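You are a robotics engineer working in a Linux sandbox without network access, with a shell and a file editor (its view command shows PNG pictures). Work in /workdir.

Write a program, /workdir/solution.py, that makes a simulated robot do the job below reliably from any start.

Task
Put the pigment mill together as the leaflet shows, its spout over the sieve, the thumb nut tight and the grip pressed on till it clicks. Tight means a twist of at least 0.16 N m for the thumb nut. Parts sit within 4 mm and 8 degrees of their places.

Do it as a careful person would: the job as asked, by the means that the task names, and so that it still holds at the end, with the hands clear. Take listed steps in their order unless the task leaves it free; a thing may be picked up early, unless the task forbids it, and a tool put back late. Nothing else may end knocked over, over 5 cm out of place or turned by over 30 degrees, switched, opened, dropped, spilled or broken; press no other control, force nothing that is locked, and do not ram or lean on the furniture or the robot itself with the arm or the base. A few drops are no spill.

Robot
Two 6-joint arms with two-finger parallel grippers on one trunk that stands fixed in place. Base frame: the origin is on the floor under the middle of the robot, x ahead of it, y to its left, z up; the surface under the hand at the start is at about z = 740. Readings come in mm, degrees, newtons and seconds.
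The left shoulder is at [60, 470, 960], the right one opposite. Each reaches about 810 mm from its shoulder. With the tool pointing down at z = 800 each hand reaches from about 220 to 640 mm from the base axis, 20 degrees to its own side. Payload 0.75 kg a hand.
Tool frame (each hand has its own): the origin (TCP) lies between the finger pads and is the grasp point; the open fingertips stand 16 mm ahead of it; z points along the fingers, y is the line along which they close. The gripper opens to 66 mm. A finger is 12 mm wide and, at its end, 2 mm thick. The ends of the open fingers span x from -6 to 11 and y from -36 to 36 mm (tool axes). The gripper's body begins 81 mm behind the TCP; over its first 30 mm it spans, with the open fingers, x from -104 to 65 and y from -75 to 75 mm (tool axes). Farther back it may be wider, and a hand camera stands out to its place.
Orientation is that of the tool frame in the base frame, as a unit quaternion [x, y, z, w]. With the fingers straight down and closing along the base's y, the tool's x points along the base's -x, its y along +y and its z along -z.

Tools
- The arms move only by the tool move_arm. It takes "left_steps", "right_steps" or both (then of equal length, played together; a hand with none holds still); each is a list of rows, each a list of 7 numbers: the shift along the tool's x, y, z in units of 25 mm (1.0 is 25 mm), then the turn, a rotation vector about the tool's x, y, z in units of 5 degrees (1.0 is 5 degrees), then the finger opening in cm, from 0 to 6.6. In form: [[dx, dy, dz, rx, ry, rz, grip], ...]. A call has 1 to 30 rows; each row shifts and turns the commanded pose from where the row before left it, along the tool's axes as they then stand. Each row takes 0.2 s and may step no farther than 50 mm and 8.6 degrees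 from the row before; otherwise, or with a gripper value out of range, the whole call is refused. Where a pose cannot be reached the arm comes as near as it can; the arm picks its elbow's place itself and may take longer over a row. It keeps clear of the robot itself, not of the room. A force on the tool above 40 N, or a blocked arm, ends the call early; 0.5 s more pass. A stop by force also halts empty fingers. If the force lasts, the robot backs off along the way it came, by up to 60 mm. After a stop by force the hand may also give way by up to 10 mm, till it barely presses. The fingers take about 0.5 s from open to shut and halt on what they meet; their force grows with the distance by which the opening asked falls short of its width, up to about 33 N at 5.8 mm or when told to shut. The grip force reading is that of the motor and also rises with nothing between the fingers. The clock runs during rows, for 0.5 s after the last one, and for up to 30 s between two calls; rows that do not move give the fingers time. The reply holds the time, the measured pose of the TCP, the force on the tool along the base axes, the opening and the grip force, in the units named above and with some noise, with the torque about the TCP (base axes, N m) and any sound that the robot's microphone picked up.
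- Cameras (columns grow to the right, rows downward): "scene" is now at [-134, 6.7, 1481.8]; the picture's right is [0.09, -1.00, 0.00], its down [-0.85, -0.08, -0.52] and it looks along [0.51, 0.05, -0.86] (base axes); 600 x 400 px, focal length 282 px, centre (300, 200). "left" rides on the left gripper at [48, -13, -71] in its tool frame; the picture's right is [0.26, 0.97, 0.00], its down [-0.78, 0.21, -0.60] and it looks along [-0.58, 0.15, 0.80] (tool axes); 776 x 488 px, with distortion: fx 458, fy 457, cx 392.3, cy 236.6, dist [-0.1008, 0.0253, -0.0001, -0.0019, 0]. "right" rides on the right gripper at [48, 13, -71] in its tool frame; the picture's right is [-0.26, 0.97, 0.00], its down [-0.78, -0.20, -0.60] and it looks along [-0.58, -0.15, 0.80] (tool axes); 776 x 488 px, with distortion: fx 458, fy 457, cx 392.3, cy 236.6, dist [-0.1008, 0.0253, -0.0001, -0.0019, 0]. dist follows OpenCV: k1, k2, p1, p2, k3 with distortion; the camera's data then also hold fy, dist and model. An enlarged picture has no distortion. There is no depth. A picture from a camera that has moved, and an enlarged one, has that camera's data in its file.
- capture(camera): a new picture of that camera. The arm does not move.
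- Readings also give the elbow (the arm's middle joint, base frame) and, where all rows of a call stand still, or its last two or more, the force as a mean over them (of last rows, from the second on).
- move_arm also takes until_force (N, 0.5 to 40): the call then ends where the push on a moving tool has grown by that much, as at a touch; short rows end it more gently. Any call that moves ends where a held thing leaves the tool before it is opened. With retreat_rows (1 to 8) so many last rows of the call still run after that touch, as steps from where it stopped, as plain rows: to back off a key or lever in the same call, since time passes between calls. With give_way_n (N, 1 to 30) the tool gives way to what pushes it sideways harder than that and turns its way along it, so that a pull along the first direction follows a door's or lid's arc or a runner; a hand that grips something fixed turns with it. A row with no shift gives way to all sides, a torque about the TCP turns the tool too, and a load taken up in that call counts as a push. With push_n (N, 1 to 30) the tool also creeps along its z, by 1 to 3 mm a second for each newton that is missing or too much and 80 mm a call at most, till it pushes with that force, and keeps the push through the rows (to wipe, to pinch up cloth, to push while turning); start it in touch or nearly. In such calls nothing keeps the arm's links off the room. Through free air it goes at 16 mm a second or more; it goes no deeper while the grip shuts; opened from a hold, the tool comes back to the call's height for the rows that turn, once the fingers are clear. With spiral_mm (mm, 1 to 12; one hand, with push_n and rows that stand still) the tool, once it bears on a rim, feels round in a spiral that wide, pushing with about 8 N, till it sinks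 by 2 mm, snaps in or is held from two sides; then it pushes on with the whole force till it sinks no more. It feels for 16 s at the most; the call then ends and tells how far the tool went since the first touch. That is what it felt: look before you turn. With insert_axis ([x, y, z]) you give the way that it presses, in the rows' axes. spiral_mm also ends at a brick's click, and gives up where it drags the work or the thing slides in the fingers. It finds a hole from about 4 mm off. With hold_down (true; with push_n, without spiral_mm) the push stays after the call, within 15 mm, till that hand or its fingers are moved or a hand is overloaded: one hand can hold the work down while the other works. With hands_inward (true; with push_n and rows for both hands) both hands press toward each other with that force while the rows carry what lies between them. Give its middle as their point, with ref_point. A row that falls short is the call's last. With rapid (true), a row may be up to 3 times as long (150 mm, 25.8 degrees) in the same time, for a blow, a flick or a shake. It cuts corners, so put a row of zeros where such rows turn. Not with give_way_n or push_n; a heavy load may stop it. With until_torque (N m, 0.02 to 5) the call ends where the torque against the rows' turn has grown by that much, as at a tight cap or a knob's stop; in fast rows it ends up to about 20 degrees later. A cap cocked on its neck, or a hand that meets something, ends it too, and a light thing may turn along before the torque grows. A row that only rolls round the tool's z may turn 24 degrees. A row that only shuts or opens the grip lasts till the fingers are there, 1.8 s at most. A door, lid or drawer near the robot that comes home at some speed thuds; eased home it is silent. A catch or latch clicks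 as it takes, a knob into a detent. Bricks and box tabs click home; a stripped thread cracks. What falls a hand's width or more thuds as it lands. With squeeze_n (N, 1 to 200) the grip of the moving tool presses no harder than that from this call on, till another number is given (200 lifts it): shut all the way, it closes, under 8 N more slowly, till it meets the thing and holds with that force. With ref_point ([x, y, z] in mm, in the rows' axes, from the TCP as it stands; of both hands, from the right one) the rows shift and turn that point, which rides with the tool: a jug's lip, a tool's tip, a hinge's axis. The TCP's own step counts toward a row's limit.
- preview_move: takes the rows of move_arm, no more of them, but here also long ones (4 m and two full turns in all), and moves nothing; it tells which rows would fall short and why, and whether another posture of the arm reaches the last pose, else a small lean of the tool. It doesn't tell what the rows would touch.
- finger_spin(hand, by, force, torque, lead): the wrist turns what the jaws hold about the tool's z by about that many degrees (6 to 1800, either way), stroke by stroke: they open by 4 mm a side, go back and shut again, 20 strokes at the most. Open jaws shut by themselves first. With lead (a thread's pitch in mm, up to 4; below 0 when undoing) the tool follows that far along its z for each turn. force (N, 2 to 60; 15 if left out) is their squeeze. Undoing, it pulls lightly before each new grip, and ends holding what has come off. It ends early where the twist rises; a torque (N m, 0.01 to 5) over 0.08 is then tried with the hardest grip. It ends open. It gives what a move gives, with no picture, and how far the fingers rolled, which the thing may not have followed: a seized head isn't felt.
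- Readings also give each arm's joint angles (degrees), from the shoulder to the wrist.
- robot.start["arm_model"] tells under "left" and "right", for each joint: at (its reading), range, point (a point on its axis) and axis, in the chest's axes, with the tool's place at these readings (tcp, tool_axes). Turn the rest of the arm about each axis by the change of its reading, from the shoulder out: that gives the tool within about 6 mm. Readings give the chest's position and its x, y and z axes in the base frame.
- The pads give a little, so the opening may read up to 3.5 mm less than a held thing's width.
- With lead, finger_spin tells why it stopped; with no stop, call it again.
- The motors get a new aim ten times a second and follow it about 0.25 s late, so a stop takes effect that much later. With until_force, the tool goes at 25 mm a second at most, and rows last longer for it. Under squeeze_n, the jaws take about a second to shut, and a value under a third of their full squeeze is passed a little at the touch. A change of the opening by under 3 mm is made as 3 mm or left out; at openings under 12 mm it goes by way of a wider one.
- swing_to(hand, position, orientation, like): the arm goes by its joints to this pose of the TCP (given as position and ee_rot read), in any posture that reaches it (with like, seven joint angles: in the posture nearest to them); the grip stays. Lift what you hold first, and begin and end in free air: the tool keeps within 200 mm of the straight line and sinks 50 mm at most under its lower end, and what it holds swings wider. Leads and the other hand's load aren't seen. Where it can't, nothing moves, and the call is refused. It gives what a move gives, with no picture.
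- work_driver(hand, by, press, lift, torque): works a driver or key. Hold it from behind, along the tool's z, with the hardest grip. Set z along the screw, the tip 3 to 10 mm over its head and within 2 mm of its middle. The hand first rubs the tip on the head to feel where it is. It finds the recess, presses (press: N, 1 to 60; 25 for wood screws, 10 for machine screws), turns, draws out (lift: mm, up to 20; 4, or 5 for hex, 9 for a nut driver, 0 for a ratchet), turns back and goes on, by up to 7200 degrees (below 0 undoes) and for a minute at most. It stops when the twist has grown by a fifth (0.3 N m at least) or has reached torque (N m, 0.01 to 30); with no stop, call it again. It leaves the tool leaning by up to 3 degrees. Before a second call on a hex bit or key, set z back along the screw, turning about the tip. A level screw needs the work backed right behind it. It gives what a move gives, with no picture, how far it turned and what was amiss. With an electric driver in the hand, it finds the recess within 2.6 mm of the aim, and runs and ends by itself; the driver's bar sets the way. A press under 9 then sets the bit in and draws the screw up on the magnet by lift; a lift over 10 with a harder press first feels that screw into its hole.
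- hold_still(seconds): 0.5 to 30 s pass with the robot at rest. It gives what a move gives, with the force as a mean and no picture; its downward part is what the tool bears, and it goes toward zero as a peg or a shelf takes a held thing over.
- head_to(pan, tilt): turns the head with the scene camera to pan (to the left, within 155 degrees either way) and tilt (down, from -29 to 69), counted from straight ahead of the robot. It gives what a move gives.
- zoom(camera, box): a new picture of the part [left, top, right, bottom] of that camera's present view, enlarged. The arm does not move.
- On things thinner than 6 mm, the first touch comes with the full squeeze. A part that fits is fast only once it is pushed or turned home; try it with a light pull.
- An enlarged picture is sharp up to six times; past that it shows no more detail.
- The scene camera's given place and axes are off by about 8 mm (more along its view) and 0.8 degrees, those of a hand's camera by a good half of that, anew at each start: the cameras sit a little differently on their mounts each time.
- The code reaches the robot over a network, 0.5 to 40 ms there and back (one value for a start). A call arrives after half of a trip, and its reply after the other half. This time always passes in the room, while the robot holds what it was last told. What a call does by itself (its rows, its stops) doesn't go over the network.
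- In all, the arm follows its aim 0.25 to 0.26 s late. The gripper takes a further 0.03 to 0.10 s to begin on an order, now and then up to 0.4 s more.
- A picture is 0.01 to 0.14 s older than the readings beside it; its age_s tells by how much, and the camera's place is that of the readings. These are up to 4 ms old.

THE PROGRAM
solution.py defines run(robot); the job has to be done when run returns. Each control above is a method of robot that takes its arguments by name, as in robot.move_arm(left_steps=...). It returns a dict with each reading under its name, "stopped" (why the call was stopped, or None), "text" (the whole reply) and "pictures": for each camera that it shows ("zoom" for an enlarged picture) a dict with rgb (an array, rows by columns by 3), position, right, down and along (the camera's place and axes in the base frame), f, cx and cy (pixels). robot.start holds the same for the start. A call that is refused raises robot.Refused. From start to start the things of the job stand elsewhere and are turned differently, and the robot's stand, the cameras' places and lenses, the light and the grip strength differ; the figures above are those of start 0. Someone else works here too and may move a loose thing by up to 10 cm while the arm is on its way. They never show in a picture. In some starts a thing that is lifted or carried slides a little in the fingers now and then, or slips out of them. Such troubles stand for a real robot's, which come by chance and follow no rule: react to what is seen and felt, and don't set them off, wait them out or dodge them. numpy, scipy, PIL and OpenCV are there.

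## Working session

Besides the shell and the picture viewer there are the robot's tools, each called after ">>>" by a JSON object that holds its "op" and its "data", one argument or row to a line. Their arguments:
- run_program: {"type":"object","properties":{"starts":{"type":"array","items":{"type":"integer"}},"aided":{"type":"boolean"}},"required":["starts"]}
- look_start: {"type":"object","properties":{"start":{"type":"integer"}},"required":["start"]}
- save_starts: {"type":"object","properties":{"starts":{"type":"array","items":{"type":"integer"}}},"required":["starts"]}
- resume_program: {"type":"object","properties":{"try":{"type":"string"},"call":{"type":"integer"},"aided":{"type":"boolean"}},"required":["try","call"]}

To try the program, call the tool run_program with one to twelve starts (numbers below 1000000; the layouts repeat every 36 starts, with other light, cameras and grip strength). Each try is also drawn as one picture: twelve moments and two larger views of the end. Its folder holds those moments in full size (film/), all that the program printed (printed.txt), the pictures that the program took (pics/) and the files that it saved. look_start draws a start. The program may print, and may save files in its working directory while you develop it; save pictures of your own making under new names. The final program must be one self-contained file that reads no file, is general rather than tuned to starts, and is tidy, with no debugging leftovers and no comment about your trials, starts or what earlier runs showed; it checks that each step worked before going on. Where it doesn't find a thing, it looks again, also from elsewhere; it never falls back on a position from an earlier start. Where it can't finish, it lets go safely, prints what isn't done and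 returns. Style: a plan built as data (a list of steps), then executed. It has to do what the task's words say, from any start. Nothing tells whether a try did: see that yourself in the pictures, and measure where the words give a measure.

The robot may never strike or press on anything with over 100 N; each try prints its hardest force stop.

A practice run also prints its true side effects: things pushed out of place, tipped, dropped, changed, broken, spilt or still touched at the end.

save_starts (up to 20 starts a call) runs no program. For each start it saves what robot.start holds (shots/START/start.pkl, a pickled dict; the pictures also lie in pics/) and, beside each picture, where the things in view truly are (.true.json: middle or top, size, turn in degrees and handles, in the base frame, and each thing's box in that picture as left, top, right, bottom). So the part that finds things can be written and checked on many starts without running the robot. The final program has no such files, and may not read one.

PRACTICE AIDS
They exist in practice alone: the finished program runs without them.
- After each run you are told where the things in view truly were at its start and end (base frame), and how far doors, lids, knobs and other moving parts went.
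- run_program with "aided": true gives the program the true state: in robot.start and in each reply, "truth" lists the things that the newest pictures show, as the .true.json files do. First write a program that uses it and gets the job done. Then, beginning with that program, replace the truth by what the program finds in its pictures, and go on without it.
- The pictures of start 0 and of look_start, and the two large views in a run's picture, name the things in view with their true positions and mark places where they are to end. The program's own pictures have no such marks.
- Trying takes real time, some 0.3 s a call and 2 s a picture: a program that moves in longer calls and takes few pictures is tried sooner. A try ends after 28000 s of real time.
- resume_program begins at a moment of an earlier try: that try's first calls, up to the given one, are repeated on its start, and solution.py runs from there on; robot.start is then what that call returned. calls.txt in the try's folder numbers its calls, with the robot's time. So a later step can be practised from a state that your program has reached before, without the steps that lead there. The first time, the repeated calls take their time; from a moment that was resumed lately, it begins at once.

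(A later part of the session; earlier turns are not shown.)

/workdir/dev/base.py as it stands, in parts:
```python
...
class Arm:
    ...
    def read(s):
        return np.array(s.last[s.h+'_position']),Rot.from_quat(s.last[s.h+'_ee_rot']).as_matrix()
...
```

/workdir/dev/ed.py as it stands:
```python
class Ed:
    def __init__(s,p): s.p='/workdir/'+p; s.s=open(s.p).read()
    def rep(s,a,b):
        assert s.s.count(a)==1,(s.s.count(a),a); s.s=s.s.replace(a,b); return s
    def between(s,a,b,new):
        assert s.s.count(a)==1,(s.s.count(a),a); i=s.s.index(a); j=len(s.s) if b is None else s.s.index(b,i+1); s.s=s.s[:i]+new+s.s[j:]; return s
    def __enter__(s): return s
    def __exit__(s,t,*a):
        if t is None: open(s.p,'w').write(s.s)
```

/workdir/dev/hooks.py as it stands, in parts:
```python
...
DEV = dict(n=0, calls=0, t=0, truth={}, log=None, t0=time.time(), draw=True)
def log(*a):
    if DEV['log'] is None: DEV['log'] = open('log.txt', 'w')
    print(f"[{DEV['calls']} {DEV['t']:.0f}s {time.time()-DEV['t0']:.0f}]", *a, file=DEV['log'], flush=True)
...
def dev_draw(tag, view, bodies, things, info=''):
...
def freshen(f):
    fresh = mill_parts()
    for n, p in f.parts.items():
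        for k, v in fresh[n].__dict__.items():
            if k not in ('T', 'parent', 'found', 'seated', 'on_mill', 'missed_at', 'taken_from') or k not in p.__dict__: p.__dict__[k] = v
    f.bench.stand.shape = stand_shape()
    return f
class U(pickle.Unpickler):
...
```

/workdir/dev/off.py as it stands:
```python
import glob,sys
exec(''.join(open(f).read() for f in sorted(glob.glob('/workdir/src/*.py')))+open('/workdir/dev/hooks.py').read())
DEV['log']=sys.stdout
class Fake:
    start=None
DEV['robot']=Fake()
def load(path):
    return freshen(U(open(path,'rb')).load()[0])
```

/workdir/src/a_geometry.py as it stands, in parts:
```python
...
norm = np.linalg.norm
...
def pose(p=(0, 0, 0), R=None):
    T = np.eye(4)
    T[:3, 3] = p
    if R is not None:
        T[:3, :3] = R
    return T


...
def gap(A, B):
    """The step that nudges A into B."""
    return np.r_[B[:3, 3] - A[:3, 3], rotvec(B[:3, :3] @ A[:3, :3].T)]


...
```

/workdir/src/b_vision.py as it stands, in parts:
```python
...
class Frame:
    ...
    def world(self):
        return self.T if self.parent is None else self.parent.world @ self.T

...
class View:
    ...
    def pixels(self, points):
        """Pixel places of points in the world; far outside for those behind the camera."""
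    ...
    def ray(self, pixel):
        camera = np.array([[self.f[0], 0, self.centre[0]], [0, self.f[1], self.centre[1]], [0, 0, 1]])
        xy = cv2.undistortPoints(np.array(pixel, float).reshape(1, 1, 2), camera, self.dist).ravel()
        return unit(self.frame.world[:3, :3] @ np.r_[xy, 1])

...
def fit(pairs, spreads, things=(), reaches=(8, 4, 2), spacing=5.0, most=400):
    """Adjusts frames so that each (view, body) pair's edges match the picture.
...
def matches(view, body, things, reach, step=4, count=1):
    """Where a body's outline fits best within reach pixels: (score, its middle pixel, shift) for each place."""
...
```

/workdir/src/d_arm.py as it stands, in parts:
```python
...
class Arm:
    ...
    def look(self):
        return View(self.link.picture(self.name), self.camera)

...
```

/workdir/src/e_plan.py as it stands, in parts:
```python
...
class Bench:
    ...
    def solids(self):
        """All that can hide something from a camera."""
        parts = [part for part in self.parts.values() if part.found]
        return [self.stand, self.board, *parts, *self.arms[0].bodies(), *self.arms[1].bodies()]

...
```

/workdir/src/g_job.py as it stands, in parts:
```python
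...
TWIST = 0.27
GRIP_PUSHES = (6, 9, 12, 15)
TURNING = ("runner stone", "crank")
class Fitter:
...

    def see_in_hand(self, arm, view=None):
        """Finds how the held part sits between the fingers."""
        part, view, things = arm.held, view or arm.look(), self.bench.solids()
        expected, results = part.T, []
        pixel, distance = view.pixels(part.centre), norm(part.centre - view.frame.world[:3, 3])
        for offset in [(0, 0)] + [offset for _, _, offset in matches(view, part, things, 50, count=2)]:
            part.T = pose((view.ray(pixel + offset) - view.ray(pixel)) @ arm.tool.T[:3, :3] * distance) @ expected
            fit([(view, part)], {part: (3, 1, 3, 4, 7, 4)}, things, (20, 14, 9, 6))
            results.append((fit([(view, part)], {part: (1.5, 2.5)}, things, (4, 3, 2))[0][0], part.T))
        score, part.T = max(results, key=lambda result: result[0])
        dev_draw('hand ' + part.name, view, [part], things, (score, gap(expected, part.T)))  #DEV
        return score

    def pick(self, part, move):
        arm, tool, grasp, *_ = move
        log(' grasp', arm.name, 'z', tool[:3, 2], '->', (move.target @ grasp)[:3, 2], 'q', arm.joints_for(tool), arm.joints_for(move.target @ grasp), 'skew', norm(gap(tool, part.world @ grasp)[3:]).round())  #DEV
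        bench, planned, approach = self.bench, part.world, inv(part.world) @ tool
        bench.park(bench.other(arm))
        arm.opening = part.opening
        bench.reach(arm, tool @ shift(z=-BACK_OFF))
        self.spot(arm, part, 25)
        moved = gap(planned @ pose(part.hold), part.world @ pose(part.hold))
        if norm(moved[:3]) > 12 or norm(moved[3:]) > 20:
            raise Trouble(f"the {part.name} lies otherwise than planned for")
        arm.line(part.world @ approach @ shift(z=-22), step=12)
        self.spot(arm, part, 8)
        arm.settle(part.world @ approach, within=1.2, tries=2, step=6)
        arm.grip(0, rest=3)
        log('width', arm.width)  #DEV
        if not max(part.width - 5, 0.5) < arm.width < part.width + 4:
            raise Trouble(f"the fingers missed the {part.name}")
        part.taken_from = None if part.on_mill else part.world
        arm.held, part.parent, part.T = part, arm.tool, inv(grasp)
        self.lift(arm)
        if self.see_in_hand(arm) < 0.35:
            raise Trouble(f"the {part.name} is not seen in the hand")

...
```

```bash
cd /workdir && grep -B22 -m1 "TROUBLE" runs/026_start54/log.txt | cut -c1-250 | tail -14; echo; awk '/CHECKPOINT 4 /{p=1} p{print} /CHECKPOINT 5 /{exit}' runs/026_start48/log.txt | cut -c1-220
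```

```text
[73 112s 222] #14 calib 0.75 [ 0.87  0.06 -0.56  0.03  0.02  0.13]
[73 112s 223] right calibration [-2.12 -0.05  0.28  5.81  0.06 -3.18  1.66 -0.71 -2.5  -0.12 -0.26 -0.03 -1.47 -5.38  0.6   0.12 -0.19 -0.08] rms [0.4  0.19 0.24 0.05 0.08 0.14]
[75 118s 227] CHECKPOINT 3 75
[75 118s 267] CHECKPOINT 4 75
[87 118s 294] route cup 0.77 [(0.77, 'right')] [[393.0, -355.0, 751.0], [525.0, -52.0, 764.0]]
[87 118s 294]  grasp right z [ 0.25 -0.43 -0.87] -> [ 0.13  0.48 -0.87] q [ 38.84  27.65 120.15 -50.19  45.35 -44.71] [ 38.46  53.83  62.45  21.93  42.64 127.56] skew 0.0
[89 138s 303] #16 spot cup 0.88 [-0.64  1.42  2.44 -0.25 -0.17  0.  ]
[89 138s 303]    true [ 392. -130.   17.] yaw -76 tilt 0 | mine [ 390.85 -131.74   18.46] yaw 90.2 tilt 0.2
[91 140s 306] #17 spot cup 0.85 [-0.26 -0.05  0.28  0.06  0.35 -0.01]
[91 140s 306]    true [ 392. -130.   17.] yaw -76 tilt 0 | mine [ 390.92 -131.89   18.74] yaw 90.2 tilt 0.3
[92 142s 307]   settle [-0.1   0.23 -0.23  0.04  0.04  0.45]
[93 144s 310] width 48.0
[95 146s 315] #18 hand cup 0.19 [-5.01  6.77 -4.83 -5.21  1.56 -2.87]
[95 146s 315] TROUBLE place (<<run_path>.Fitter object at 0x7fca055be120>, 'cup') the cup is not seen in the hand 

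[111 177s 363] CHECKPOINT 4 111
[128 183s 373] confirm grip 0.34 [-0.4  -0.53  0.22 -1.14  0.93  0.49]
[128 183s 376] find grip 0.81 [ 479.46 -211.04  764.59] 85.0 
[128 183s 389] route cup 0.46 [(0.46, 'right')] [[366.0, -375.0, 752.0], [474.0, -41.0, 764.0]]
[128 183s 389]  grasp right z [-0.33 -0.19 -0.93] -> [ 0.09  0.37 -0.92] q [ 19.2   30.21 109.67  -4.92  62.6   -5.61] [ 41.29  47.98  70.77  18.01  44.2  136.44] skew 0.0
[130 195s 398] #21 spot cup 0.88 [ 1.23 -0.03  0.86 -0.31  0.16  0.  ]
[130 195s 398]    true [ 421. -110.   17.] yaw 118 tilt 0 | mine [ 421.05 -111.13   17.31] yaw 89.2 tilt 0.2
[132 197s 401] #22 spot cup 0.85 [ 0.14 -0.03  0.1   0.16  0.03 -0.01]
[132 197s 401]    true [ 421. -110.   17.] yaw 118 tilt 0 | mine [ 421.14 -110.98   17.41] yaw 89.2 tilt 0.0
[133 199s 403]   settle [-1.01 -0.13  0.01  0.11  0.06  0.01]
[134 200s 407] width 47.8
[136 203s 413] #23 hand cup 0.19 [-6.18  2.13  1.27 -5.92 -7.82 -2.98]
[136 203s 413] TROUBLE place (<<run_path>.Fitter object at 0x7f2f267b6120>, 'cup') the cup is not seen in the hand 
[139 205s 420] #24 hand cup 0.42 [ 0.29  2.83  9.46 -2.13  4.31 -1.3 ]
[142 211s 428] #25 hand cup 0.84 [-0.43 -5.43  6.13  8.98  2.27  3.96]
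[143 213s 431]   settle [-0.22 -1.47  0.24  0.12  0.11 -0.02]
[144 214s 432]   settle [ 0.48 -0.85  0.23 -0.17 -0.11 -0.05]
[149 225s 444] CHECKPOINT trouble149 149
[164 225s 462] route cup 0.46 [(0.46, 'right')] [[360.0, -328.0, 752.0], [474.0, -41.0, 764.0]]
[164 225s 462]  grasp right z [-0.33  0.19 -0.92] -> [ 0.09  0.37 -0.92] q [ 14.79  28.52 113.14  18.6   56.73  33.77] [ 41.29  47.98  70.76  18.02  44.21 136.41] skew 0.0
[166 235s 470] #27 spot cup 0.89 [-0.23 -0.55  0.35 -0.02 -0.21 -0.  ]
[166 235s 470]    true [ 374. -117.   17.] yaw 91 tilt 0 | mine [ 374.87 -117.78   17.22] yaw 59.4 tilt 0.2
[168 237s 472] #28 spot cup 0.9 [-0.42  0.14  0.23  0.01  0.2  -0.01]
[168 237s 472]    true [ 374. -117.   17.] yaw 91 tilt 0 | mine [ 374.73 -118.14   17.44] yaw 59.4 tilt 0.0
[169 239s 474]   settle [-0.14 -0.4  -0.04 -0.05  0.15  0.17]
[170 241s 476] width 48.3
[172 243s 481] #29 hand cup 0.86 [-0.62 -0.04 -1.06  0.14  0.01  0.1 ]
[173 250s 490] watch 4.81 hidden 0.67 sight [ 0.89 -0.39 -0.24] dist 210.0
[178 260s 508] #30 hand cup 0.84 [-0.05  0.03 -0.04 -0.07  0.    0.  ]
[178 260s 512] #31 measure cup [0.83 0.57 0.78 0.73 0.59 0.82] [ 0.97  0.81 -1.1  -0.05  0.02  0.17] [ 1.52  0.41 -1.05 -0.2  -0.07 -0.48] [-0.06 -0.   -0.04 -0.02 -0.02  0.04] [ 0.05 -0.04 -0.    0.   -0.   -0.  ]
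[178 260s 512]  align [ -0.55  -3.29 -11.5   -0.18   0.21  -0.  ] surprise [ 0.94  0.71 -1.09 -0.07  0.02  0.13] true [84.  1. 51.] yaw 16 tilt 0 | mine [85.07  0.53 50.5 ] yaw -15.0 tilt 0.3
[179 263s 515]   settle [-0.69  1.64  0.79  0.08  0.04 -0.06]
[180 264s 517]   settle [-1.14  0.25  0.17 -0.12 -0.07 -0.01]
[183 264s 519] #34 measure cup [0.84 0.55 0.79 0.52 0.59 0.82] [-0.2  -0.    0.29 -0.04 -0.19 -0.06] [ 2.2  -0.7  -1.12 -0.06 -0.02  0.1 ] [ 0.02  0.04 -0.02 -0.09  0.05 -0.02] [ 0.    0.02 -0.    0.    0.   -0.01]
[183 264s 520]  align [-1.04  0.24 -0.14 -0.1   0.22  0.  ] surprise [-0.08 -0.02  0.31 -0.01 -0.29 -0.07] true [88.  1. 39.] yaw 16 tilt 0 | mine [88.58  0.98 39.14] yaw -15.1 tilt 0.2
[184 266s 522]   lower 0.9 [ 1.88  1.45  3.53  0.38 -0.54  0.14]
[185 271s 528]   stirred [ 0.42  0.92 -0.09  0.19 -0.2   0.14]
[188 271s 530] #37 hand cup 0.85 [-0.03 -0.01 -0.01 -0.01  0.01  0.03]
[188 271s 532] #38 measure cup [0.85 0.7  0.39 0.43 0.6  0.85] [ 3.36 -0.75 -0.76  0.08  0.25  0.07] [-0.59  0.78  0.89 -0.11  0.03 -0.12] [-0.02 -0.02 -0.    0.01  0.02  0.04] [0.08 0.06 0.   0.   0.   0.02]
[188 271s 532] height 0.8115925774834523 (np.float64(3.547280330720045), np.float64(0.30639251623125624))
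[192 275s 540] #41 hand cup 0.84 [ 0.01  0.01  0.   -0.04  0.03  0.02]
[192 275s 542] #42 measure cup [0.84 0.58 0.79 0.87 0.61 0.8 ] [-2.92  0.84  0.46 -0.06  0.14  0.01] [-0.61  0.51  0.11 -0.02 -0.04 -0.28] [-0.02  0.01  0.   -0.03 -0.02  0.02] [ 0.01 -0.05 -0.    0.    0.   -0.01]
[192 275s 542]  align [-4.35 -2.51 -5.45 -0.8   0.6  -0.  ] surprise [-2.98  0.8   0.44 -0.08  0.13 -0.02] true [85.  4. 45.] yaw 16 tilt 1 | mine [86.08  4.21 44.45] yaw -15.4 tilt 1.0
[193 278s 545]   settle [ 0.35  0.45  2.21 -0.06  0.01  0.27]
[194 279s 547]   settle [ 0.57 -0.14  1.3   0.09  0.12 -0.11]
[197 279s 549] #45 measure cup [0.85 0.56 0.81 0.54 0.58 0.85] [-0.09 -0.05 -0.24 -0.23  0.04 -0.01] [-0.3   0.47 -0.01 -0.03  0.09 -0.21] [-0.01  0.01 -0.   -0.04 -0.   -0.01] [ 0.01  0.07 -0.    0.   -0.   -0.  ]
[197 279s 549]  align [0.62 0.12 1.55 0.33 0.12 0.  ] surprise [-0.09 -0.15 -0.25 -0.24 -0.   -0.01] true [87. -1. 38.] yaw 16 tilt 0 | mine [88.32 -0.66 37.45] yaw -15.3 tilt 0.4
[198 281s 551]   lower 0.9 [ 0.84 -0.35 -0.41  0.08  0.06 -0.16]
[201 281s 554] #48 hand cup 0.85 [ 0.02 -0.   -0.01  0.01  0.05  0.04]
[201 281s 555] #49 measure cup [0.85 0.58 0.9  0.55 0.61 0.83] [0.37 0.12 0.07 0.19 0.11 0.06] [ 0.5  -0.47  0.12 -0.01  0.09  0.18] [-0.03 -0.01 -0.    0.02 -0.05  0.03] [ 0.02 -0.01 -0.    0.   -0.   -0.02]
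[201 281s 555] height 0.48703409214260773 (np.float64(1.2887855719358787), np.float64(0.3084941224153506))
[206 286s 563] #52 measure cup [0.89 0.69 0.39 0.65 0.51 0.85] [ 2.24 -1.61  0.31 -0.53  0.73  0.72] [-2.12 -0.44  1.04  0.28  0.26 -0.03] [ 1.45 -2.08 -1.01 -0.28  0.53  0.01] [ 0.09 -0.01  0.    0.   -0.   -0.06]
[206 286s 563] SEATED cup [ 2.61 -2.24 -0.46 -0.05  0.74  0.  ] true [88.  1. 29.] yaw 15 tilt 0 | mine [90.56  2.8  28.14] yaw -15.3 tilt 0.7
[206 286s 563] TROUBLE place (<<run_path>.Fitter object at 0x7f2f267b6120>, 'cup') the cup does not sit in its place 
[213 304s 578] CHECKPOINT trouble213 213
[228 304s 597] route cup 0.67 [(0.67, 'right')] [[476.0, -43.0, 763.0], [474.0, -41.0, 764.0]]
[228 304s 597]  grasp right z [ 0.08  0.37 -0.93] -> [ 0.09  0.37 -0.92] q [ 40.78  48.46  69.84  18.32  45.29 136.46] [ 41.29  47.99  70.75  18.02  44.22 136.39] skew 0.0
[230 316s 605] #56 spot cup 0.89 [-2.27  1.27  1.27  0.12 -0.79 -0.  ]
[230 316s 605]    true [88.  1. 29.] yaw 15 tilt 0 | mine [89.27  0.4  29.42] yaw -15.4 tilt 0.1
[232 318s 608] #57 spot cup 0.89 [-0.35 -0.21  0.1   0.02 -0.02 -0.01]
[232 318s 608]    true [88.  1. 29.] yaw 15 tilt 0 | mine [89.48  0.04 29.52] yaw -15.4 tilt 0.1
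[233 320s 610]   settle [-0.13 -0.25 -0.35  0.01  0.03  0.  ]
[234 322s 613] width 48.3
[236 323s 617] #58 hand cup 0.83 [-0.9  -0.09  0.14  0.11  0.    0.08]
[236 323s 618] watch 4.81 hidden 0.58 sight [ 0.34 -0.85 -0.4 ] dist 330.0
[240 330s 628] #59 hand cup 0.83 [-0.01 -0.   -0.   -0.   -0.02  0.03]
[240 330s 630] #60 measure cup [0.83 0.54 0.8  0.8  0.65 0.76] [ 0.92  0.82 -0.88 -0.02 -0.07  0.14] [ 0.21 -0.9  -0.59 -0.05 -0.01  0.02] [ 0.02  0.   -0.   -0.02  0.04  0.04] [ 0.04 -0.03 -0.    0.   -0.    0.02]
[240 330s 630]  align [ -0.9   -3.72 -10.32  -0.76   0.16  -0.  ] surprise [ 0.95  0.83 -0.87  0.02 -0.08  0.1 ] true [84.  1. 50.] yaw 15 tilt 1 | mine [84.81  0.91 49.32] yaw -15.4 tilt 0.8
[241 333s 635]   settle [ 0.52 -0.75 -0.99 -0.05 -0.03  0.1 ]
[242 334s 636]   settle [-0.34  0.36 -0.61 -0.01  0.02  0.05]
[245 334s 638] #63 measure cup [0.84 0.53 0.81 0.55 0.64 0.77] [-0.24  0.14  0.09  0.02 -0.02 -0.01] [-0.37  0.04  0.19  0.02  0.1   0.02] [-0.04  0.01 -0.01 -0.04 -0.07 -0.01] [-0.03  0.03 -0.   -0.   -0.    0.03]
[245 334s 638]  align [-0.12  0.28 -0.7   0.05  0.07  0.  ] surprise [-0.23  0.11  0.09 -0.06 -0.05 -0.02] true [88.  0. 40.] yaw 15 tilt 0 | mine [88.57  0.09 39.7 ] yaw -15.5 tilt 0.1
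[246 336s 640]   lower 0.9 [-0.87 -0.99 -0.42 -0.3   0.25 -0.1 ]
[249 336s 642] #66 hand cup 0.84 [ 0.01 -0.01  0.01  0.01  0.04  0.04]
[249 336s 643] #67 measure cup [0.84 0.5  0.9  0.46 0.63 0.77] [-0.45 -0.22  0.45  0.25 -0.62  0.36] [ 0.28 -0.09 -0.13 -0.07 -0.01 -0.01] [ 0.02  0.03 -0.   -0.06  0.04  0.01] [ 0.07  0.02 -0.    0.   -0.    0.02]
[249 336s 643] height 0.47769163375141943 (np.float64(1.8455187488973146), np.float64(0.4278694586353657))
[254 342s 653] #70 measure cup [0.88 0.61 0.88 0.53 0.63 0.77] [ 0.61 -0.05 -0.43  0.03  0.37 -0.39] [ 0.    0.03  0.03  0.03 -0.06 -0.03] [ 0.41  0.03 -0.89  0.33  0.25  0.  ] [-0.07 -0.01 -0.    0.   -0.   -0.02]
[254 342s 654] SEATED cup [-0.63 -1.06  0.06  0.3  -0.18  0.  ] true [89.  0. 29.] yaw 14 tilt 0 | mine [89.44 -0.7  28.66] yaw -15.3 tilt 0.3
[254 342s 654] CHECKPOINT 5 254
```

```bash
cd /workdir && python3 - <<'E'
import cv2,glob,numpy as np
fs=[glob.glob(p)[0] for p in ('runs/026_start54/v/017*','runs/026_start54/v/018*','runs/026_start48/v/023*','runs/026_start48/v/038*','runs/026_start48/v/039*','runs/026_start48/v/040*','runs/026_start51/v/188*','runs/026_start51/v/191*','runs/026_start51/v/192*')]
ims=[cv2.resize(cv2.imread(f),(640,403),interpolation=cv2.INTER_AREA) for f in fs]
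cv2.imwrite('/tmp/m.jpg',np.vstack([np.hstack(ims[i:i+3]) for i in (0,3,6)]))
E
```

```text
(no output)
```

View /tmp/m.jpg

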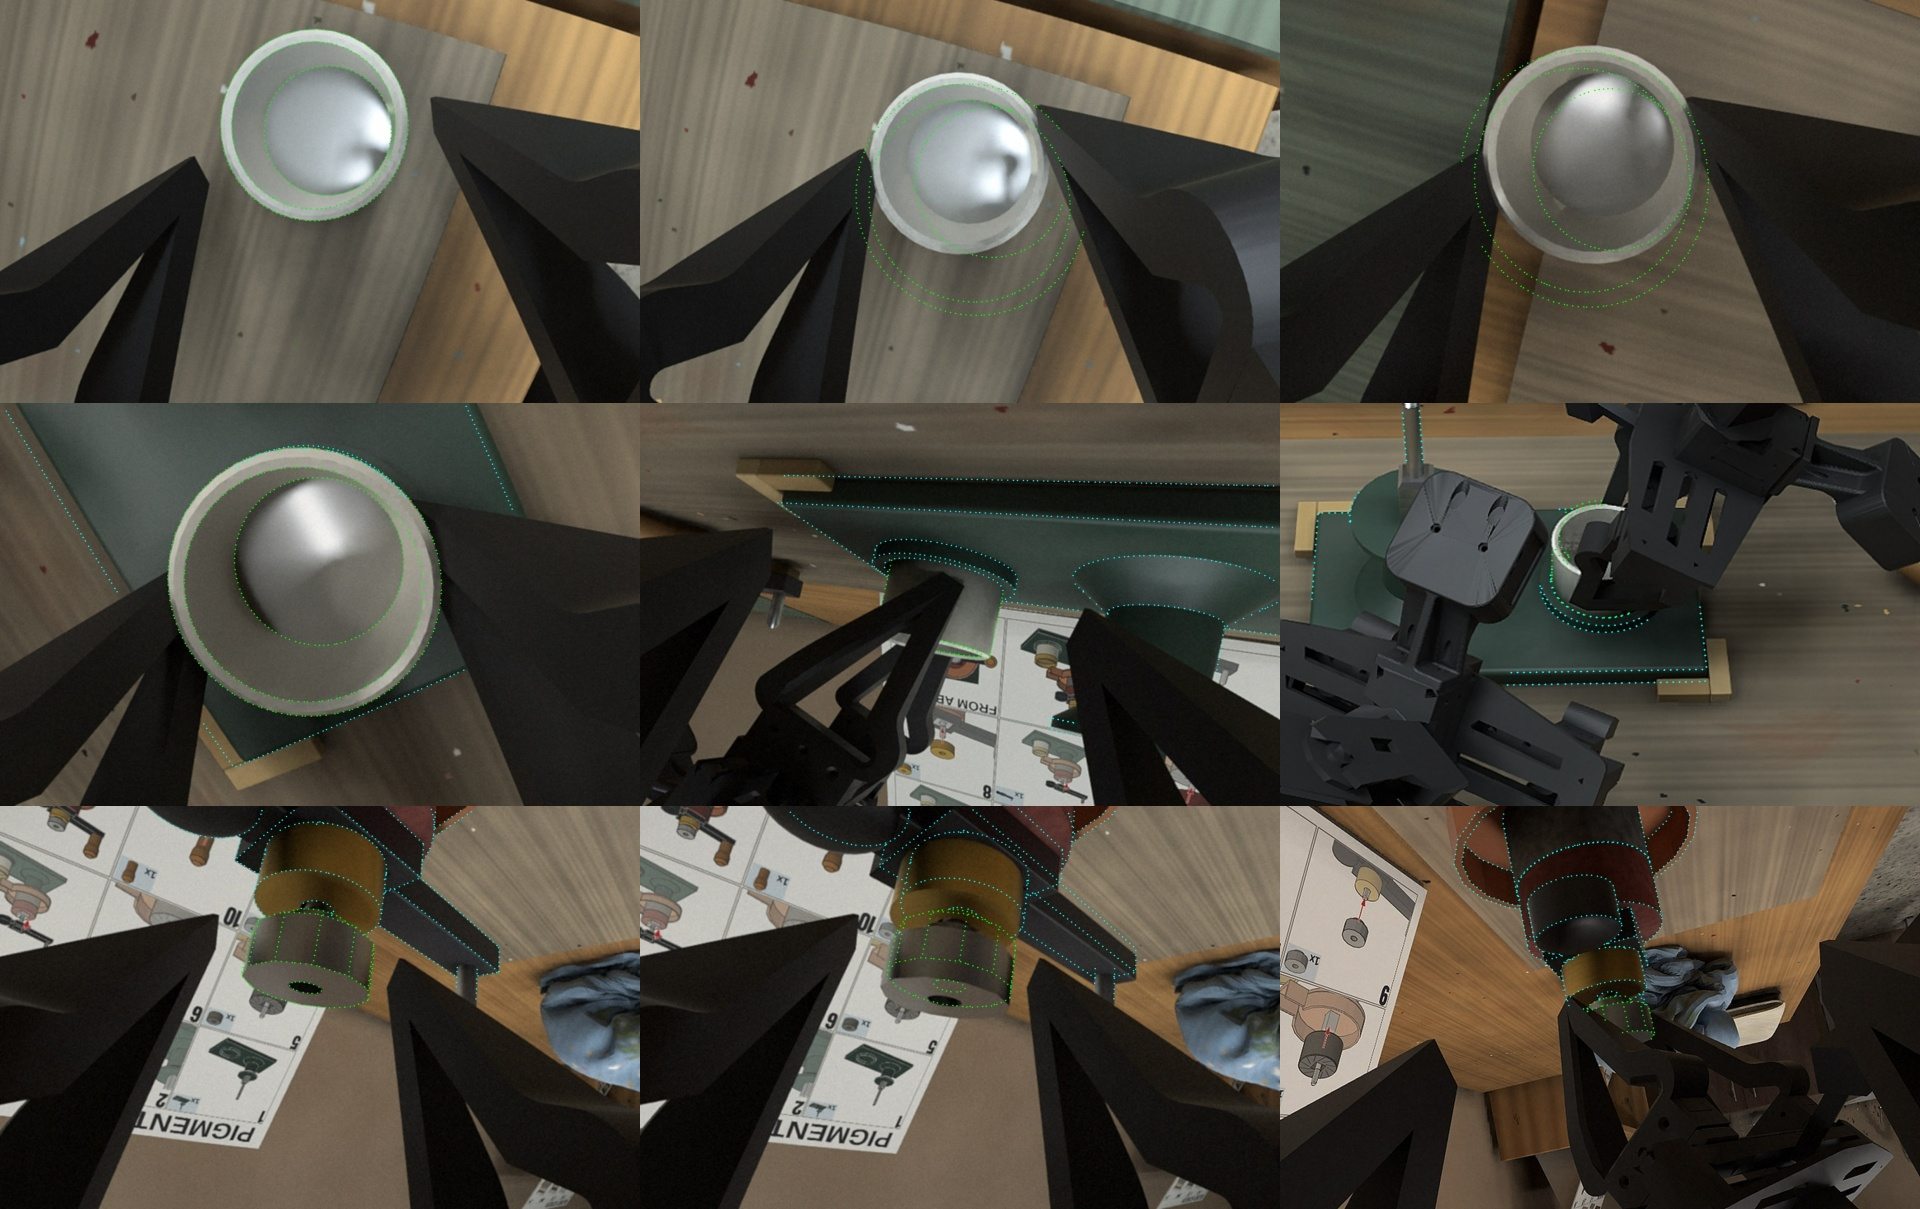

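```bash
cd /workdir && python3 - <<'E'
import re,glob,numpy as np
for f in sorted(glob.glob('runs/02[456]_start*/log.txt')):
    for l in open(f):
        m=re.search(r'\[(\d+) (\d+)s.* hand ([a-z ]+) ([\d.]+) \[(.*)\]',l)
        if m:
            g=np.array(m[5].split(),float)
            if np.linalg.norm(g[:3])>2.5 or np.linalg.norm(g[3:])>6 or float(m[4])<.5: print(f[5:17],m[1],m[2],m[3],m[4],g)
E
awk '/CHECKPOINT 4 /{p=1} p{print}' runs/026_start39/log.txt | grep -E "stirred|lower|height|CHECK|grasp" | cut -c1-170 | head -70
```

```text
024_start37/ 367 565 crank 0.57 [ 0.26  0.66  0.51 -0.55  5.94 -2.4 ]
024_start37/ 706 1158 grip 0.84 [-2.52  0.23  0.35 -0.05 -0.77  0.05]
024_start41/ 195 335 pan 0.86 [ 1.63 -0.18  3.52  2.03  7.05 -0.8 ]
024_start41/ 293 471 runner stone 0.82 [ 0.6   0.09 -3.12 -0.32  0.17 -0.41]
024_start41/ 452 732 thumb nut 0.83 [ 3.51  0.13 -1.66 -1.57 11.12 -0.47]
024_start42/ 175 246 sieve 0.59 [ 2.39  0.32 -0.84 -0.14  5.14  0.16]
024_start44/ 109 151 cup 0.78 [-0.24  0.05  3.51 -0.03  0.66  0.05]
024_start44/ 298 460 bed stone 0.47 [ 0.71  0.53 -0.63 -1.35  1.75  0.32]
024_start44/ 668 1061 grip 0.63 [ 2.    0.05 -1.66 -0.05  2.44  0.11]
025_start36/ 84 135 cup 0.63 [-1.51 -0.2  -2.84  0.17  0.1  -0.07]
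025_start40/ 341 476 crank 0.68 [-3.3   0.23  1.64 -1.26 -4.54 -1.29]
025_start43/ 83 130 cup 0.53 [ 0.59 -0.52 -2.83  0.07  0.28 -0.11]
025_start43/ 137 242 sieve 0.87 [-4.3  -0.05  5.95  0.39 -3.21  0.35]
025_start43/ 233 383 bed stone 0.73 [ 3.   -0.01  5.52 -0.45 -2.98 -0.7 ]
025_start43/ 353 559 crank 0.63 [ 0.5   1.3   0.5  -3.89  5.   -2.32]
025_start53/ 660 965 grip 0.77 [-0.4  -0.15 -3.28  0.48  2.01 -1.24]
025_start55/ 287 408 runner stone 0.77 [-2.2   0.04 -1.43  0.83 -0.07  0.78]
025_start55/ 447 627 thumb nut 0.61 [-0.16 -0.39  1.98 -0.18  8.06  0.21]
025_start55/ 656 994 grip 0.65 [ 2.9   0.14  0.24  0.46 -0.21  0.47]
026_start36/ 245 382 bed stone 0.81 [ 0.58  0.13  3.32 -2.86 -0.37 -4.24]
026_start39/ 315 496 runner stone 0.76 [-0.93 -0.06 -7.3   0.02 -1.18 -7.93]
026_start39/ 366 580 crank 0.66 [-2.3  -0.28  3.92  1.2  -3.54  0.56]
026_start48/ 136 203 cup 0.19 [-6.18  2.13  1.27 -5.92 -7.82 -2.98]
026_start48/ 139 205 cup 0.42 [ 0.29  2.83  9.46 -2.13  4.31 -1.3 ]
026_start48/ 142 211 cup 0.84 [-0.43 -5.43  6.13  8.98  2.27  3.96]
026_start49/ 95 169 grip 0.36 [ 0.13 -1.53 15.15  0.57 -6.9  -2.43]
026_start49/ 97 176 grip 0.36 [-3.21  0.04  5.76 -0.56 -5.76  1.49]
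026_start49/ 371 568 crank 0.73 [-2.78  0.09  1.7  -0.03 -4.33  0.  ]
026_start52/ 107 175 thumb nut 0.92 [ 0.57 -0.    2.73  1.98  0.79 -2.59]
026_start52/ 329 461 bed stone 0.77 [ 0.89  0.03  3.31 -1.34 -1.22 -1.76]
026_start52/ 429 581 crank 0.67 [ 0.09 -0.09  3.25  0.56  3.66  0.27]
026_start52/ 445 613 crank 0.69 [-0.12  0.07  3.07 -0.25 -4.24  0.04]
026_start54/ 95 146 cup 0.19 [-5.01  6.77 -4.83 -5.21  1.56 -2.87]
026_start54/ 98 148 cup 0.18 [ 3.07 -0.31 -0.4   0.57  5.04  0.07]
026_start54/ 101 156 cup 0.2 [-0.58  3.02  8.48 -2.95 -1.62 -1.36]
026_start54/ 220 326 pan 0.95 [-2.02  0.4  -1.94  2.34  0.53 -2.02]
026_start79/ 85 173 grip 0.27 [ 4.8   2.26  3.33  0.64  1.11 -4.34]
026_start79/ 108 207 cup 0.56 [-0.27 -0.4  -3.18  0.07  0.48 -0.05]
026_start79/ 165 309 sieve 0.36 [ 2.6   1.56 -0.88 -0.76  0.32  0.58]
026_start79/ 208 374 pan 0.9 [ 1.7  -0.06  3.34  1.62  7.4  -0.93]
026_start79/ 344 565 crank 0.62 [-2.77 -0.15  4.17  1.24 -3.4   0.46]
026_start79/ 360 593 crank 0.68 [-2.42  0.25  1.   -1.29  0.03 -1.07]
[90 155s 333] CHECKPOINT 4 90
[100 161s 346]  grasp left z [ 0.11 -0.06 -0.99] -> [ 0.07 -0.11 -0.99] q [61.08 48.87 68.67 -7.81 54.17 31.72] [ 42.64  47.22  69.13  -1.09  54.38 -19.61] skew 0.0
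[120 199s 397]   lower 0.9 [ 1.19 -0.62  0.38 -0.27 -0.14  0.22]
[121 200s 399]   lower -2.5 [ 1.06 -0.48  2.47 -0.27 -0.12  0.19]
[124 200s 403] height -0.0280668163708242 (np.float64(1.2672728898457588), np.float64(0.5368598031641204))
[129 206s 413] CHECKPOINT 5 129
[141 221s 440]  grasp left z [ 0.13  0.05 -0.99] -> [ 0.37  0.1  -0.92] q [ 64.    29.04 109.6  -16.22  39.04 -92.24] [ 50.57  43.04  74.61 -28.62  52.85  77.78] skew 0.0
[162 265s 494]   lower 2.6 [-0.47 -0.7   1.52 -0.16 -0.07 -0.27]
[163 266s 495]   lower -0.4 [-0.85  0.21  0.36  0.06  0.1  -0.11]
[166 266s 502] height -0.02029576406130218 (np.float64(0.7328004716282417), np.float64(0.6107361713112296))
[171 272s 514] CHECKPOINT 6 171
[183 287s 531]  grasp left z [-0.16  0.47 -0.87] -> [ 0.49  0.09 -0.87] q [  9.78  40.7   91.83 -33.16  62.98 -46.57] [ 41.56  21.37 111.38 -46.61  32.24 -96.79] skew 0.0
[206 328s 592]   lower 25.4 [-0.24  0.19 -0.1   0.04 -0.11  0.31]
[207 329s 594]   lower 20.8 [-0.19 -0.45  0.87  0.04 -0.18 -0.27]
[208 331s 597]   lower 1.7 [ 0.05 -0.97  1.71 -0.1  -0.17 -0.08]
[209 332s 598]   lower -2.5 [ 0.56 -0.68  2.67 -0.14 -0.2   0.07]
[212 332s 602] height 0.17227226792215333 (np.float64(0.744410972477655), np.float64(0.19615550364160422))
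[217 338s 614] CHECKPOINT 7 217
[231 357s 637]  grasp left z [-0.23  0.45 -0.86] -> [ 0.43  0.25 -0.87] q [  2.14  24.73 124.35 -38.14  49.09 145.28] [ 46.87  31.64  90.35 -39.51  53.61  95.88] skew 0.0
[258 402s 704]   lower 19.8 [ 0.86 -0.44  2.01 -0.09 -0.28  0.16]
[259 404s 706]   lower 17.3 [ 0.92 -0.43  4.5   0.04 -0.37 -0.02]
[260 408s 712]   stirred [-0.03 -0.35  0.48 -0.12 -0.14 -0.21]
[261 410s 716]   lower -2.2 [ 0.99 -0.17  2.09 -0.16 -0.34 -0.08]
[264 410s 720] height -0.1213674299002605 (np.float64(0.7510007595184545), np.float64(0.5063921714768911))
[269 415s 731] CHECKPOINT 8 269
[281 430s 762]  grasp left z [ 0.  0. -1.] -> [ 0.  0. -1.] q [ 11.13  23.65 118.98  -4.    34.99  46.75] [ 36.3   32.74  76.9   -3.9   67.96 -99.7 ] skew 0.0
[305 478s 821]   lower 55.5 [ 0.2  -1.04  0.41 -0.04 -0.13 -0.03]
[306 480s 822]   lower 51.4 [ 0.17 -0.35 -0.92  0.1  -0.28 -0.1 ]
[307 481s 824]   lower 30.5 [ 1.1  -0.1  10.22 -0.22 -0.55 -0.08]
[308 486s 832]   stirred [ 1.08 -0.33 10.4  -0.6  -0.93 -0.14]
[309 488s 835]   lower 20.9 [ 1.55 -0.11 18.65 -0.7  -1.31  0.13]
[310 492s 843]   stirred [ 2.16  0.03 14.88 -0.63 -1.11 -0.04]
[311 494s 847]   lower 15.8 [ 0.03 -0.25  0.78 -0.05 -0.2   0.04]
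[312 496s 849]   lower -2.5 [ 0.77 -0.3   0.71 -0.06 -0.3   0.05]
[315 496s 855] height -1.7895481779012243 (np.float64(5.564803678720262), np.float64(8.11055628797798))
[324 510s 877]   lower 55.5 [ 0.08  0.68  0.42 -0.15 -0.14 -0.05]
[325 511s 879]   lower 51.4 [-0.74 -0.15 -0.38 -0.16 -0.06  0.07]
[326 513s 882]   lower 31.0 [-0.23 -0.42  0.86 -0.19 -0.12  0.12]
[327 515s 884]   lower 11.9 [ 0.25  0.16 -0.33 -0.02 -0.18  0.08]
[328 516s 886]   lower -2.5 [ 0.74  0.1   4.73  0.01 -0.29  0.02]
[329 521s 898]   stirred [ 0.66 -0.03  4.83 -0.05 -0.36 -0.14]
[330 522s 901]   lower -2.5 [ 0.66 -0.02  4.84 -0.06 -0.35 -0.08]
[331 527s 914]   stirred [ 0.68  0.14  4.93 -0.21 -0.49 -0.38]
[332 528s 917]   lower -2.5 [ 0.72  0.08  5.01 -0.23 -0.45 -0.37]
[333 532s 929]   stirred [ 0.71  0.35  4.85 -0.01 -0.2  -0.37]
[334 533s 932]   lower -2.5 [ 0.79  0.29  4.71  0.   -0.44 -0.28]
[335 538s 945]   stirred [ 0.72  0.39  5.02 -0.31 -0.5  -0.24]
[338 538s 948] height 2.51905543831208 (np.float64(2.4578597649820124), np.float64(1.2631777490522067))
[343 544s 959] CHECKPOINT 9 343
[356 560s 975]  grasp right z [ 0.    0.4  -0.92] -> [-0.19  0.33 -0.92] q [ 28.47  53.12  62.43  26.04  55.6  105.57] [49.56 49.14 72.39 27.76 53.99 95.35] skew 0.0
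[371 589s 1010]  grasp left z [ 0.07 -0.11 -0.99] -> [-0.   -0.13 -0.99] q [59.65 48.41 70.47 -3.58 51.56 -1.88] [ 33.57  29.03  78.81   2.94  66.01 -60.35] skew 0.0
[395 634s 1066]   lower 5.3 [ 1.9  -0.66  4.84 -0.34 -0.44 -0.08]
[396 639s 1078]   stirred [ 2.82 -1.2   4.9  -0.27 -0.52 -0.07]
[397 640s 1082]   lower 5.3 [ 3.29 -1.46  4.84 -0.42 -0.81  0.01]
[398 645s 1094]   stirred [ 2.46 -0.31  5.01 -0.45 -0.68 -0.11]
[399 646s 1097]   lower 4.3 [ 2.66 -0.5   5.89 -0.48 -0.73 -0.11]
[400 650s 1110]   stirred [ 2.62 -0.26  5.98 -0.39 -0.71 -0.08]
[401 652s 1113]   lower 3.3 [ 2.82 -1.01  6.67 -0.57 -0.8   0.03]
[402 656s 1127]   stirred [ 2.53 -1.28  6.82 -0.39 -0.61 -0.26]
[405 656s 1132] height 10.11565386228665 (np.float64(10.509422745189505), np.float64(1.065059923901688))
[412 666s 1153]   lower 5.3 [ 0.61 -1.37  4.87 -0.36 -0.23 -0.09]
[413 670s 1163]   stirred [ 0.33 -0.45 -1.31 -0.06 -0.15 -0.46]
[414 672s 1166]   lower -2.5 [ 0.83 -0.8   4.77 -0.44 -0.37 -0.23]
[415 676s 1181]   stirred [ 0.77 -1.03  4.82 -0.15 -0.46 -0.45]
[416 677s 1185]   lower -2.5 [ 0.81 -1.16  4.73 -0.24 -0.37 -0.16]
[417 682s 1197]   stirred [ 1.04 -0.58  4.84 -0.3  -0.53 -0.51]
[418 683s 1200]   lower -2.5 [ 1.07 -0.62  4.75 -0.35 -0.45 -0.3 ]
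[419 687s 1214]   stirred [ 1.18 -0.18  4.73 -0.29 -0.48 -0.52]
[420 689s 1217]   lower -2.5 [ 1.2  -0.3   4.66 -0.32 -0.47 -0.3 ]
[421 693s 1231]   stirred [ 0.87 -0.51  4.6  -0.26 -0.25 -0.33]
```

```bash
cd /workdir && grep -E "^\[(30[2-4]|31[5-9]|32[0-3]|338|343|39[0-4]|40[5-9]|41[01]|42[2-9]) " runs/026_start39/log.txt | grep -v settle | cut -c1-230; grep -E "^\[(9[0-9]|10[0-3]) " runs/026_start49/log.txt | cut -c1-200;  grep -E "^\[(8[0-9]|9[0-3]|16[0-9]|17[0-2]) " runs/026_start79/log.txt | cut -c1-200
```

```text
[302 474s 816] #111 measure runner stone [0.79 0.74 0.74 0.62 0.82 0.67] [ 0.1   0.17 -0.33  0.04 -0.01 -0.03] [ 0.02  0.32  0.11  0.    0.04 -0.  ] [ 0.    0.01 -0.01 -0.03  0.01  0.01] [ 0.04 -0.02 -0.   -0.   -0.    0.01]
[302 474s 817]  align [-0.15 -1.9   0.88 -0.28 -0.    0.09] surprise [ 0.11  0.18 -0.33  0.03 -0.04 -0.03] true [ -2.   1. 188.] yaw 0 tilt 0 | mine [ -1.82   0.17 188.04] yaw -0.1 tilt 0.3
[315 496s 852] #114 hand runner stone 0.76 [-0.93 -0.06 -7.3   0.02 -1.18 -7.93]
[315 496s 855] #115 measure runner stone [0.76 0.68 0.7  0.42 0.74 0.  ] [-0.41 -0.34 -0.01  0.23  0.11  0.08] [ 0.53 -0.31  0.02  0.15  0.12  0.01] [-0.95 -0.05 -7.28  0.01 -1.22 -7.94] [ 0.08 -0.43 -0.    0.    0.    0.02]
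[315 496s 855] height -1.7895481779012243 (np.float64(5.564803678720262), np.float64(8.11055628797798))
[319 503s 865] #118 hand runner stone 0.77 [-0.   -0.01 -0.01  0.05 -0.01 -0.03]
[319 503s 867] #119 measure runner stone [0.77 0.78 0.63 0.6  0.8  0.68] [-0.    0.38  0.17 -0.13  0.05  0.1 ] [-0.23 -0.28 -0.23 -0.03 -0.14  0.08] [-0.02 -0.02 -0.01  0.07 -0.05 -0.02] [ 0.04  0.09 -0.   -0.   -0.    0.01]
[319 503s 868]  align [ 1.36 -0.71 -7.22  0.65 -0.65 -7.81] surprise [-0.04  0.34  0.18 -0.12  0.13  0.13] true [ -1.   0. 196.] yaw 8 tilt 1 | mine [ -0.93  -1.17 196.14] yaw 7.8 tilt 0.9
[323 508s 874] #122 measure runner stone [0.75 0.77 0.74 0.66 0.84 0.7 ] [ 0.08  0.36  0.21 -0.07 -0.14 -0.04] [ 0.08  0.23  0.08 -0.09 -0.    0.01] [ 0.   -0.01  0.    0.03 -0.01 -0.  ] [ 0.07  0.13  0.   -0.   -0.    0.01]
[323 508s 874]  align [ 0.08  0.87 -0.63  0.26  0.34 -0.22] surprise [ 0.12  0.35  0.21 -0.06 -0.12 -0.04] true [  1.   1. 189.] yaw 0 tilt 0 | mine [  0.78  -0.19 189.55] yaw 0.2 tilt 0.4
[338 538s 947] #125 hand runner stone 0.73 [ 0.04 -0.01  0.05  0.1   0.63  0.02]
[338 538s 948] #126 measure runner stone [0.72 0.72 0.66 0.44 0.75 0.  ] [-0.09 -0.64 -0.13  0.45 -0.22 -0.14] [-0.34 -0.25 -0.28  0.27 -0.08 -0.09] [ 0.01 -0.01  0.06  0.09  0.53 -0.03] [-0.03 -0.43 -0.    0.    0.    0.02]
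[338 538s 948] height 2.51905543831208 (np.float64(2.4578597649820124), np.float64(1.2631777490522067))
[338 538s 948] square 0.3672676828477945
[343 544s 959] #129 measure runner stone [0.83 0.78 0.79 0.48 0.75 0.  ] [-0.14  0.51  0.08 -0.51  0.2   0.06] [-0.2   0.36  0.38 -0.15  0.11 -0.03] [-0.38 -0.2  -1.95 -0.53  1.03 -0.15] [-0.08 -0.05 -0.    0.    0.   -0.01]
[343 544s 959] SEATED runner stone [ 0.41  0.14  0.38 -0.01 -0.06 -0.51] true [  0.   0. 124.] yaw 0 tilt 0 | mine [ -0.14   0.39 124.3 ] yaw -0.5 tilt 0.1
[343 544s 959] CHECKPOINT 9 343
[393 630s 1059] #144 hand crank 0.61 [-0.01  0.01  0.02  0.18 -0.16 -0.08]
[393 630s 1060] #145 measure crank [0.59 0.7  0.64 0.48 0.53 0.75] [ 0.11 -0.07 -0.34 -0.09  0.11 -0.33] [-0.24  0.17  0.06  0.   -0.06 -0.17] [ 0.11 -0.01 -0.13  0.05  0.08 -0.1 ] [ 0.13 -0.1  -0.    0.   -0.    0.  ]
[393 630s 1061]  align [-1.37  0.2  -0.69 -0.04  0.02 -0.55] surprise [ 0.06  0.02 -0.24 -0.01  0.18 -0.24] true [-16.   2. 164.] yaw 0 tilt 0 | mine [-16.52   1.98 164.6 ] yaw -0.4 tilt 0.1
[405 656s 1130] #148 hand crank 0.58 [-0.06 -0.01  0.08  0.32  0.13 -0.01]
[405 656s 1131] #149 measure crank [0.56 0.71 0.64 0.55 0.63 0.77] [-0.15 -0.36  0.15  0.03 -0.05 -0.11] [-0.57  0.13 -0.05  0.06 -0.03 -0.02] [ 0.11 -0.05 -0.11  0.31  0.41 -0.07] [ 0.05 -0.12 -0.    0.   -0.    0.  ]
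[405 656s 1132] height 10.11565386228665 (np.float64(10.509422745189505), np.float64(1.065059923901688))
[409 660s 1143] #152 hand crank 0.6 [-0.18  0.06  0.18 -0.08 -0.3   0.08]
[409 660s 1145] #153 measure crank [0.6  0.7  0.61 0.42 0.54 0.73] [ 0.33  0.32 -0.11 -0.11  0.02 -0.03] [ 0.35  0.1  -0.1  -0.05  0.   -0.02] [-0.04  0.02  0.02 -0.11 -0.    0.04] [ 0.01  0.   -0.    0.    0.   -0.  ]
[409 660s 1146]  align [-3.63  1.02 -1.77 -0.09  0.24  0.23] surprise [ 0.34  0.24 -0.13 -0.12 -0.1  -0.05] true [-15.   5. 165.] yaw -1 tilt 0 | mine [-15.45   4.55 165.8 ] yaw -1.6 tilt 0.4
[424 693s 1233] #156 hand crank 0.62 [ 0.57  0.03  2.29  0.1   0.16 -0.19]
[424 693s 1235] #157 measure crank [0.6  0.74 0.61 0.46 0.63 0.69] [-0.24 -0.24  0.08  0.09  0.01 -0.05] [-0.2  -0.1   0.17  0.08  0.03  0.01] [ 0.7  -0.02  1.9  -0.03  0.07 -0.2 ] [ 0.23 -0.09 -0.   -0.   -0.   -0.  ]
[424 693s 1235] height 2.100859322564361 (np.float64(0.4129924995999136), np.float64(1.8357198554516472))
[424 693s 1235] square 1.505820591948099
[428 697s 1246] #160 measure crank [0.6  0.72 0.64 0.48 0.62 0.71] [ 0.03  0.18 -0.16 -0.06 -0.02  0.19] [ 0.12 -0.29  0.01  0.01  0.01  0.1 ] [ 0.03 -0.   -0.01  0.01  0.08 -0.01] [ 0.02  0.03 -0.   -0.   -0.    0.  ]
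[428 697s 1247] square 0.10161276498309232
[91 164s 344] #17 spot grip 0.83 [ 0.33  0.24  0.46 -0.02 -0.01  0.13]
[91 164s 344]    true [418. -32.  13.] yaw -17 tilt 84 | mine [417.78 -33.37  12.56] yaw -106.7 tilt 84.3
[92 166s 346]   settle [-0.14 -0.1  -0.22  0.03  0.02 -0.06]
[93 167s 348] width 20.0
[95 169s 352] #18 hand grip 0.36 [ 0.13 -1.53 15.15  0.57 -6.9  -2.43]
[97 176s 361] #19 hand grip 0.36 [-3.21  0.04  5.76 -0.56 -5.76  1.49]
[98 178s 363]   settle [-0.66 -0.52 -0.46 -0.12  0.    0.17]
[101 183s 370] CHECKPOINT 4 101
[80 162s 392]   settle [ 0.07  0.05 -0.62 -0.13 -0.16 -0.11]
[81 164s 396] width 20.2
[83 166s 401] #18 hand grip 0.88 [-0.2  -0.03 -0.27  0.   -0.38  0.01]
[85 173s 410] #19 hand grip 0.27 [ 4.8   2.26  3.33  0.64  1.11 -4.34]
[86 175s 413]   settle [ -1.34  -1.08 -13.56  -0.57   0.46  -0.04]
[87 176s 416]   settle [ -1.38  -1.52 -13.29  -0.61   0.62   0.05]
[90 182s 425] CHECKPOINT 4 90
[160 301s 616] watch 2.84 hidden 0.17 sight [ 0.89 -0.39 -0.24] dist 260.0
[165 309s 628] #42 hand sieve 0.36 [ 2.6   1.56 -0.88 -0.76  0.32  0.58]
[165 309s 630] #43 measure sieve [0.56 0.73 0.8  0.72 0.66 0.73] [ 1.15  0.44 -1.2   0.22 -0.43  0.07] [ 0.91 -0.58 -0.64  0.01  0.01 -0.16] [ 1.38  0.07  2.6   0.13 -2.92 -0.12] [ 0.    0.05 -0.    0
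[165 309s 630]  align [-2.63 -1.92 -9.29 -2.75  2.45 -0.  ] surprise [ 1.56  1.01 -4.06  2.66 -2.05  0.11] true [85.  4. 70.] yaw 77 tilt 4 | mine [86.44  3.03 70.05] yaw 134.9 tilt 3.6
[166 312s 633]   settle [-1.44  0.98  0.67 -0.15  0.12  0.16]
[167 314s 635]   settle [-0.66 -0.29 -0.71 -0.06  0.11  0.08]
[170 314s 637] #46 measure sieve [0.74 0.76 0.7  0.72 0.64 0.72] [-0.44 -0.05  0.06 -0.13  0.03 -0.07] [-0.09 -0.07 -0.06 -0.02 -0.1   0.16] [-0.14 -0.1   0.4   0.08 -0.61 -0.06] [-0.08  0.01 -0.    0
[170 314s 637]  align [-0.53 -0.29 -0.56 -0.37  0.62  0.  ] surprise [-0.19  0.14 -0.19  0.35 -0.36 -0.07] true [86.  2. 62.] yaw 77 tilt 0 | mine [87.51  1.32 61.31] yaw 134.8 tilt 0.6
[171 316s 639]   lower 2.6 [ 0.31 -0.08 -0.8  -0.06 -0.22 -0.04]
[172 317s 641]   lower -2.5 [ 0.6   1.47  2.65  0.18 -0.28  0.22]
```

```bash
cd /workdir && python3 - <<'E'
import sys; sys.path.insert(0,'dev')
from ed import Ed
with Ed('src/g_job.py') as e:
    e.between('    def see_in_hand(self, arm, view=None):','    def pick(', '''    def see_in_hand(self, arm, view=None):
        """Finds how the held part sits between the fingers, where it may have slid."""
        part, view, things = arm.held, view or arm.look(), self.bench.solids()
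        expected, results, R = part.T, [(0.0, part.T)], arm.tool.T[:3, :3]
        for slid in SLIDES:
            if max(score for score, _ in results) > 0.55:
                break
            part.T = start = pose(-slid * R[2] * (1, 0, 1)) @ expected
            pixel, distance = view.pixels(part.centre), norm(part.centre - view.frame.world[:3, 3])
            for offset in [(0, 0)] + [offset for *_, offset in matches(view, part, things, 50, count=2)]:
                part.T = pose((view.ray(pixel + offset) - view.ray(pixel)) @ R * distance) @ start
                fit([(view, part)], {part: (3, 1, 3, 4, 7, 4)}, things, (20, 14, 9, 6))
                results.append((fit([(view, part)], {part: (1.5, 2.5)}, things, (4, 3, 2))[0][0], part.T))
        score, T = max(results, key=lambda result: result[0])
        part.T = T if score > 0.35 else expected
        dev_draw('hand ' + part.name, view, [part], things, (score, gap(expected, T)))  #DEV
        return score

''')
    e.rep('''GRIP_PUSHES =''','''SLIDES = (0, 6, 12, 18, -6, 24)
GRIP_PUSHES =''')
E
cat > /tmp/sl.py <<'E'
exec(open('/workdir/dev/off.py').read())
import random; random.seed(int(sys.argv[1])); rng=np.random.default_rng(int(sys.argv[1]))
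fs=glob.glob('runs/026_start*/c/*.pkl'); random.shuffle(fs); n=0; DEV['draw']=False; DEV['log']=open('/dev/null','w')
for p in fs:
    f,arm,part,views,rough,tr=U(open(p,'rb')).load(); freshen(f)
    if arm.held is not part: continue
    s0=f.see_in_hand(arm,views[0]); true=part.T; d=rng.uniform(8,22); R=arm.tool.T[:3,:3]
    part.T=pose(d*R[2]*(1,0,1)+rng.normal(0,1.5,3)*(1,0,1))@true; t=time.time()
    s=f.see_in_hand(arm,views[0]); g=gap(true,part.T)
    if norm(g[:3])>1: print(p[5:],round(d),round(s0,2),round(s,2),g,round(time.time()-t,1))
    n+=1
    if n>=40: break
E
python3 /tmp/sl.py 1 & python3 /tmp/sl.py 2; wait
```

```text
026_start52/c/0233_sieve.pkl 12 0.9 0.55 [ 5.45 -0.41 -9.31  7.13  1.05  4.02] 0.3
026_start52/c/0228_sieve.pkl 13 0.91 0.56 [ 5.45 -0.41 -9.29  7.13  1.05  4.03] 0.3
```

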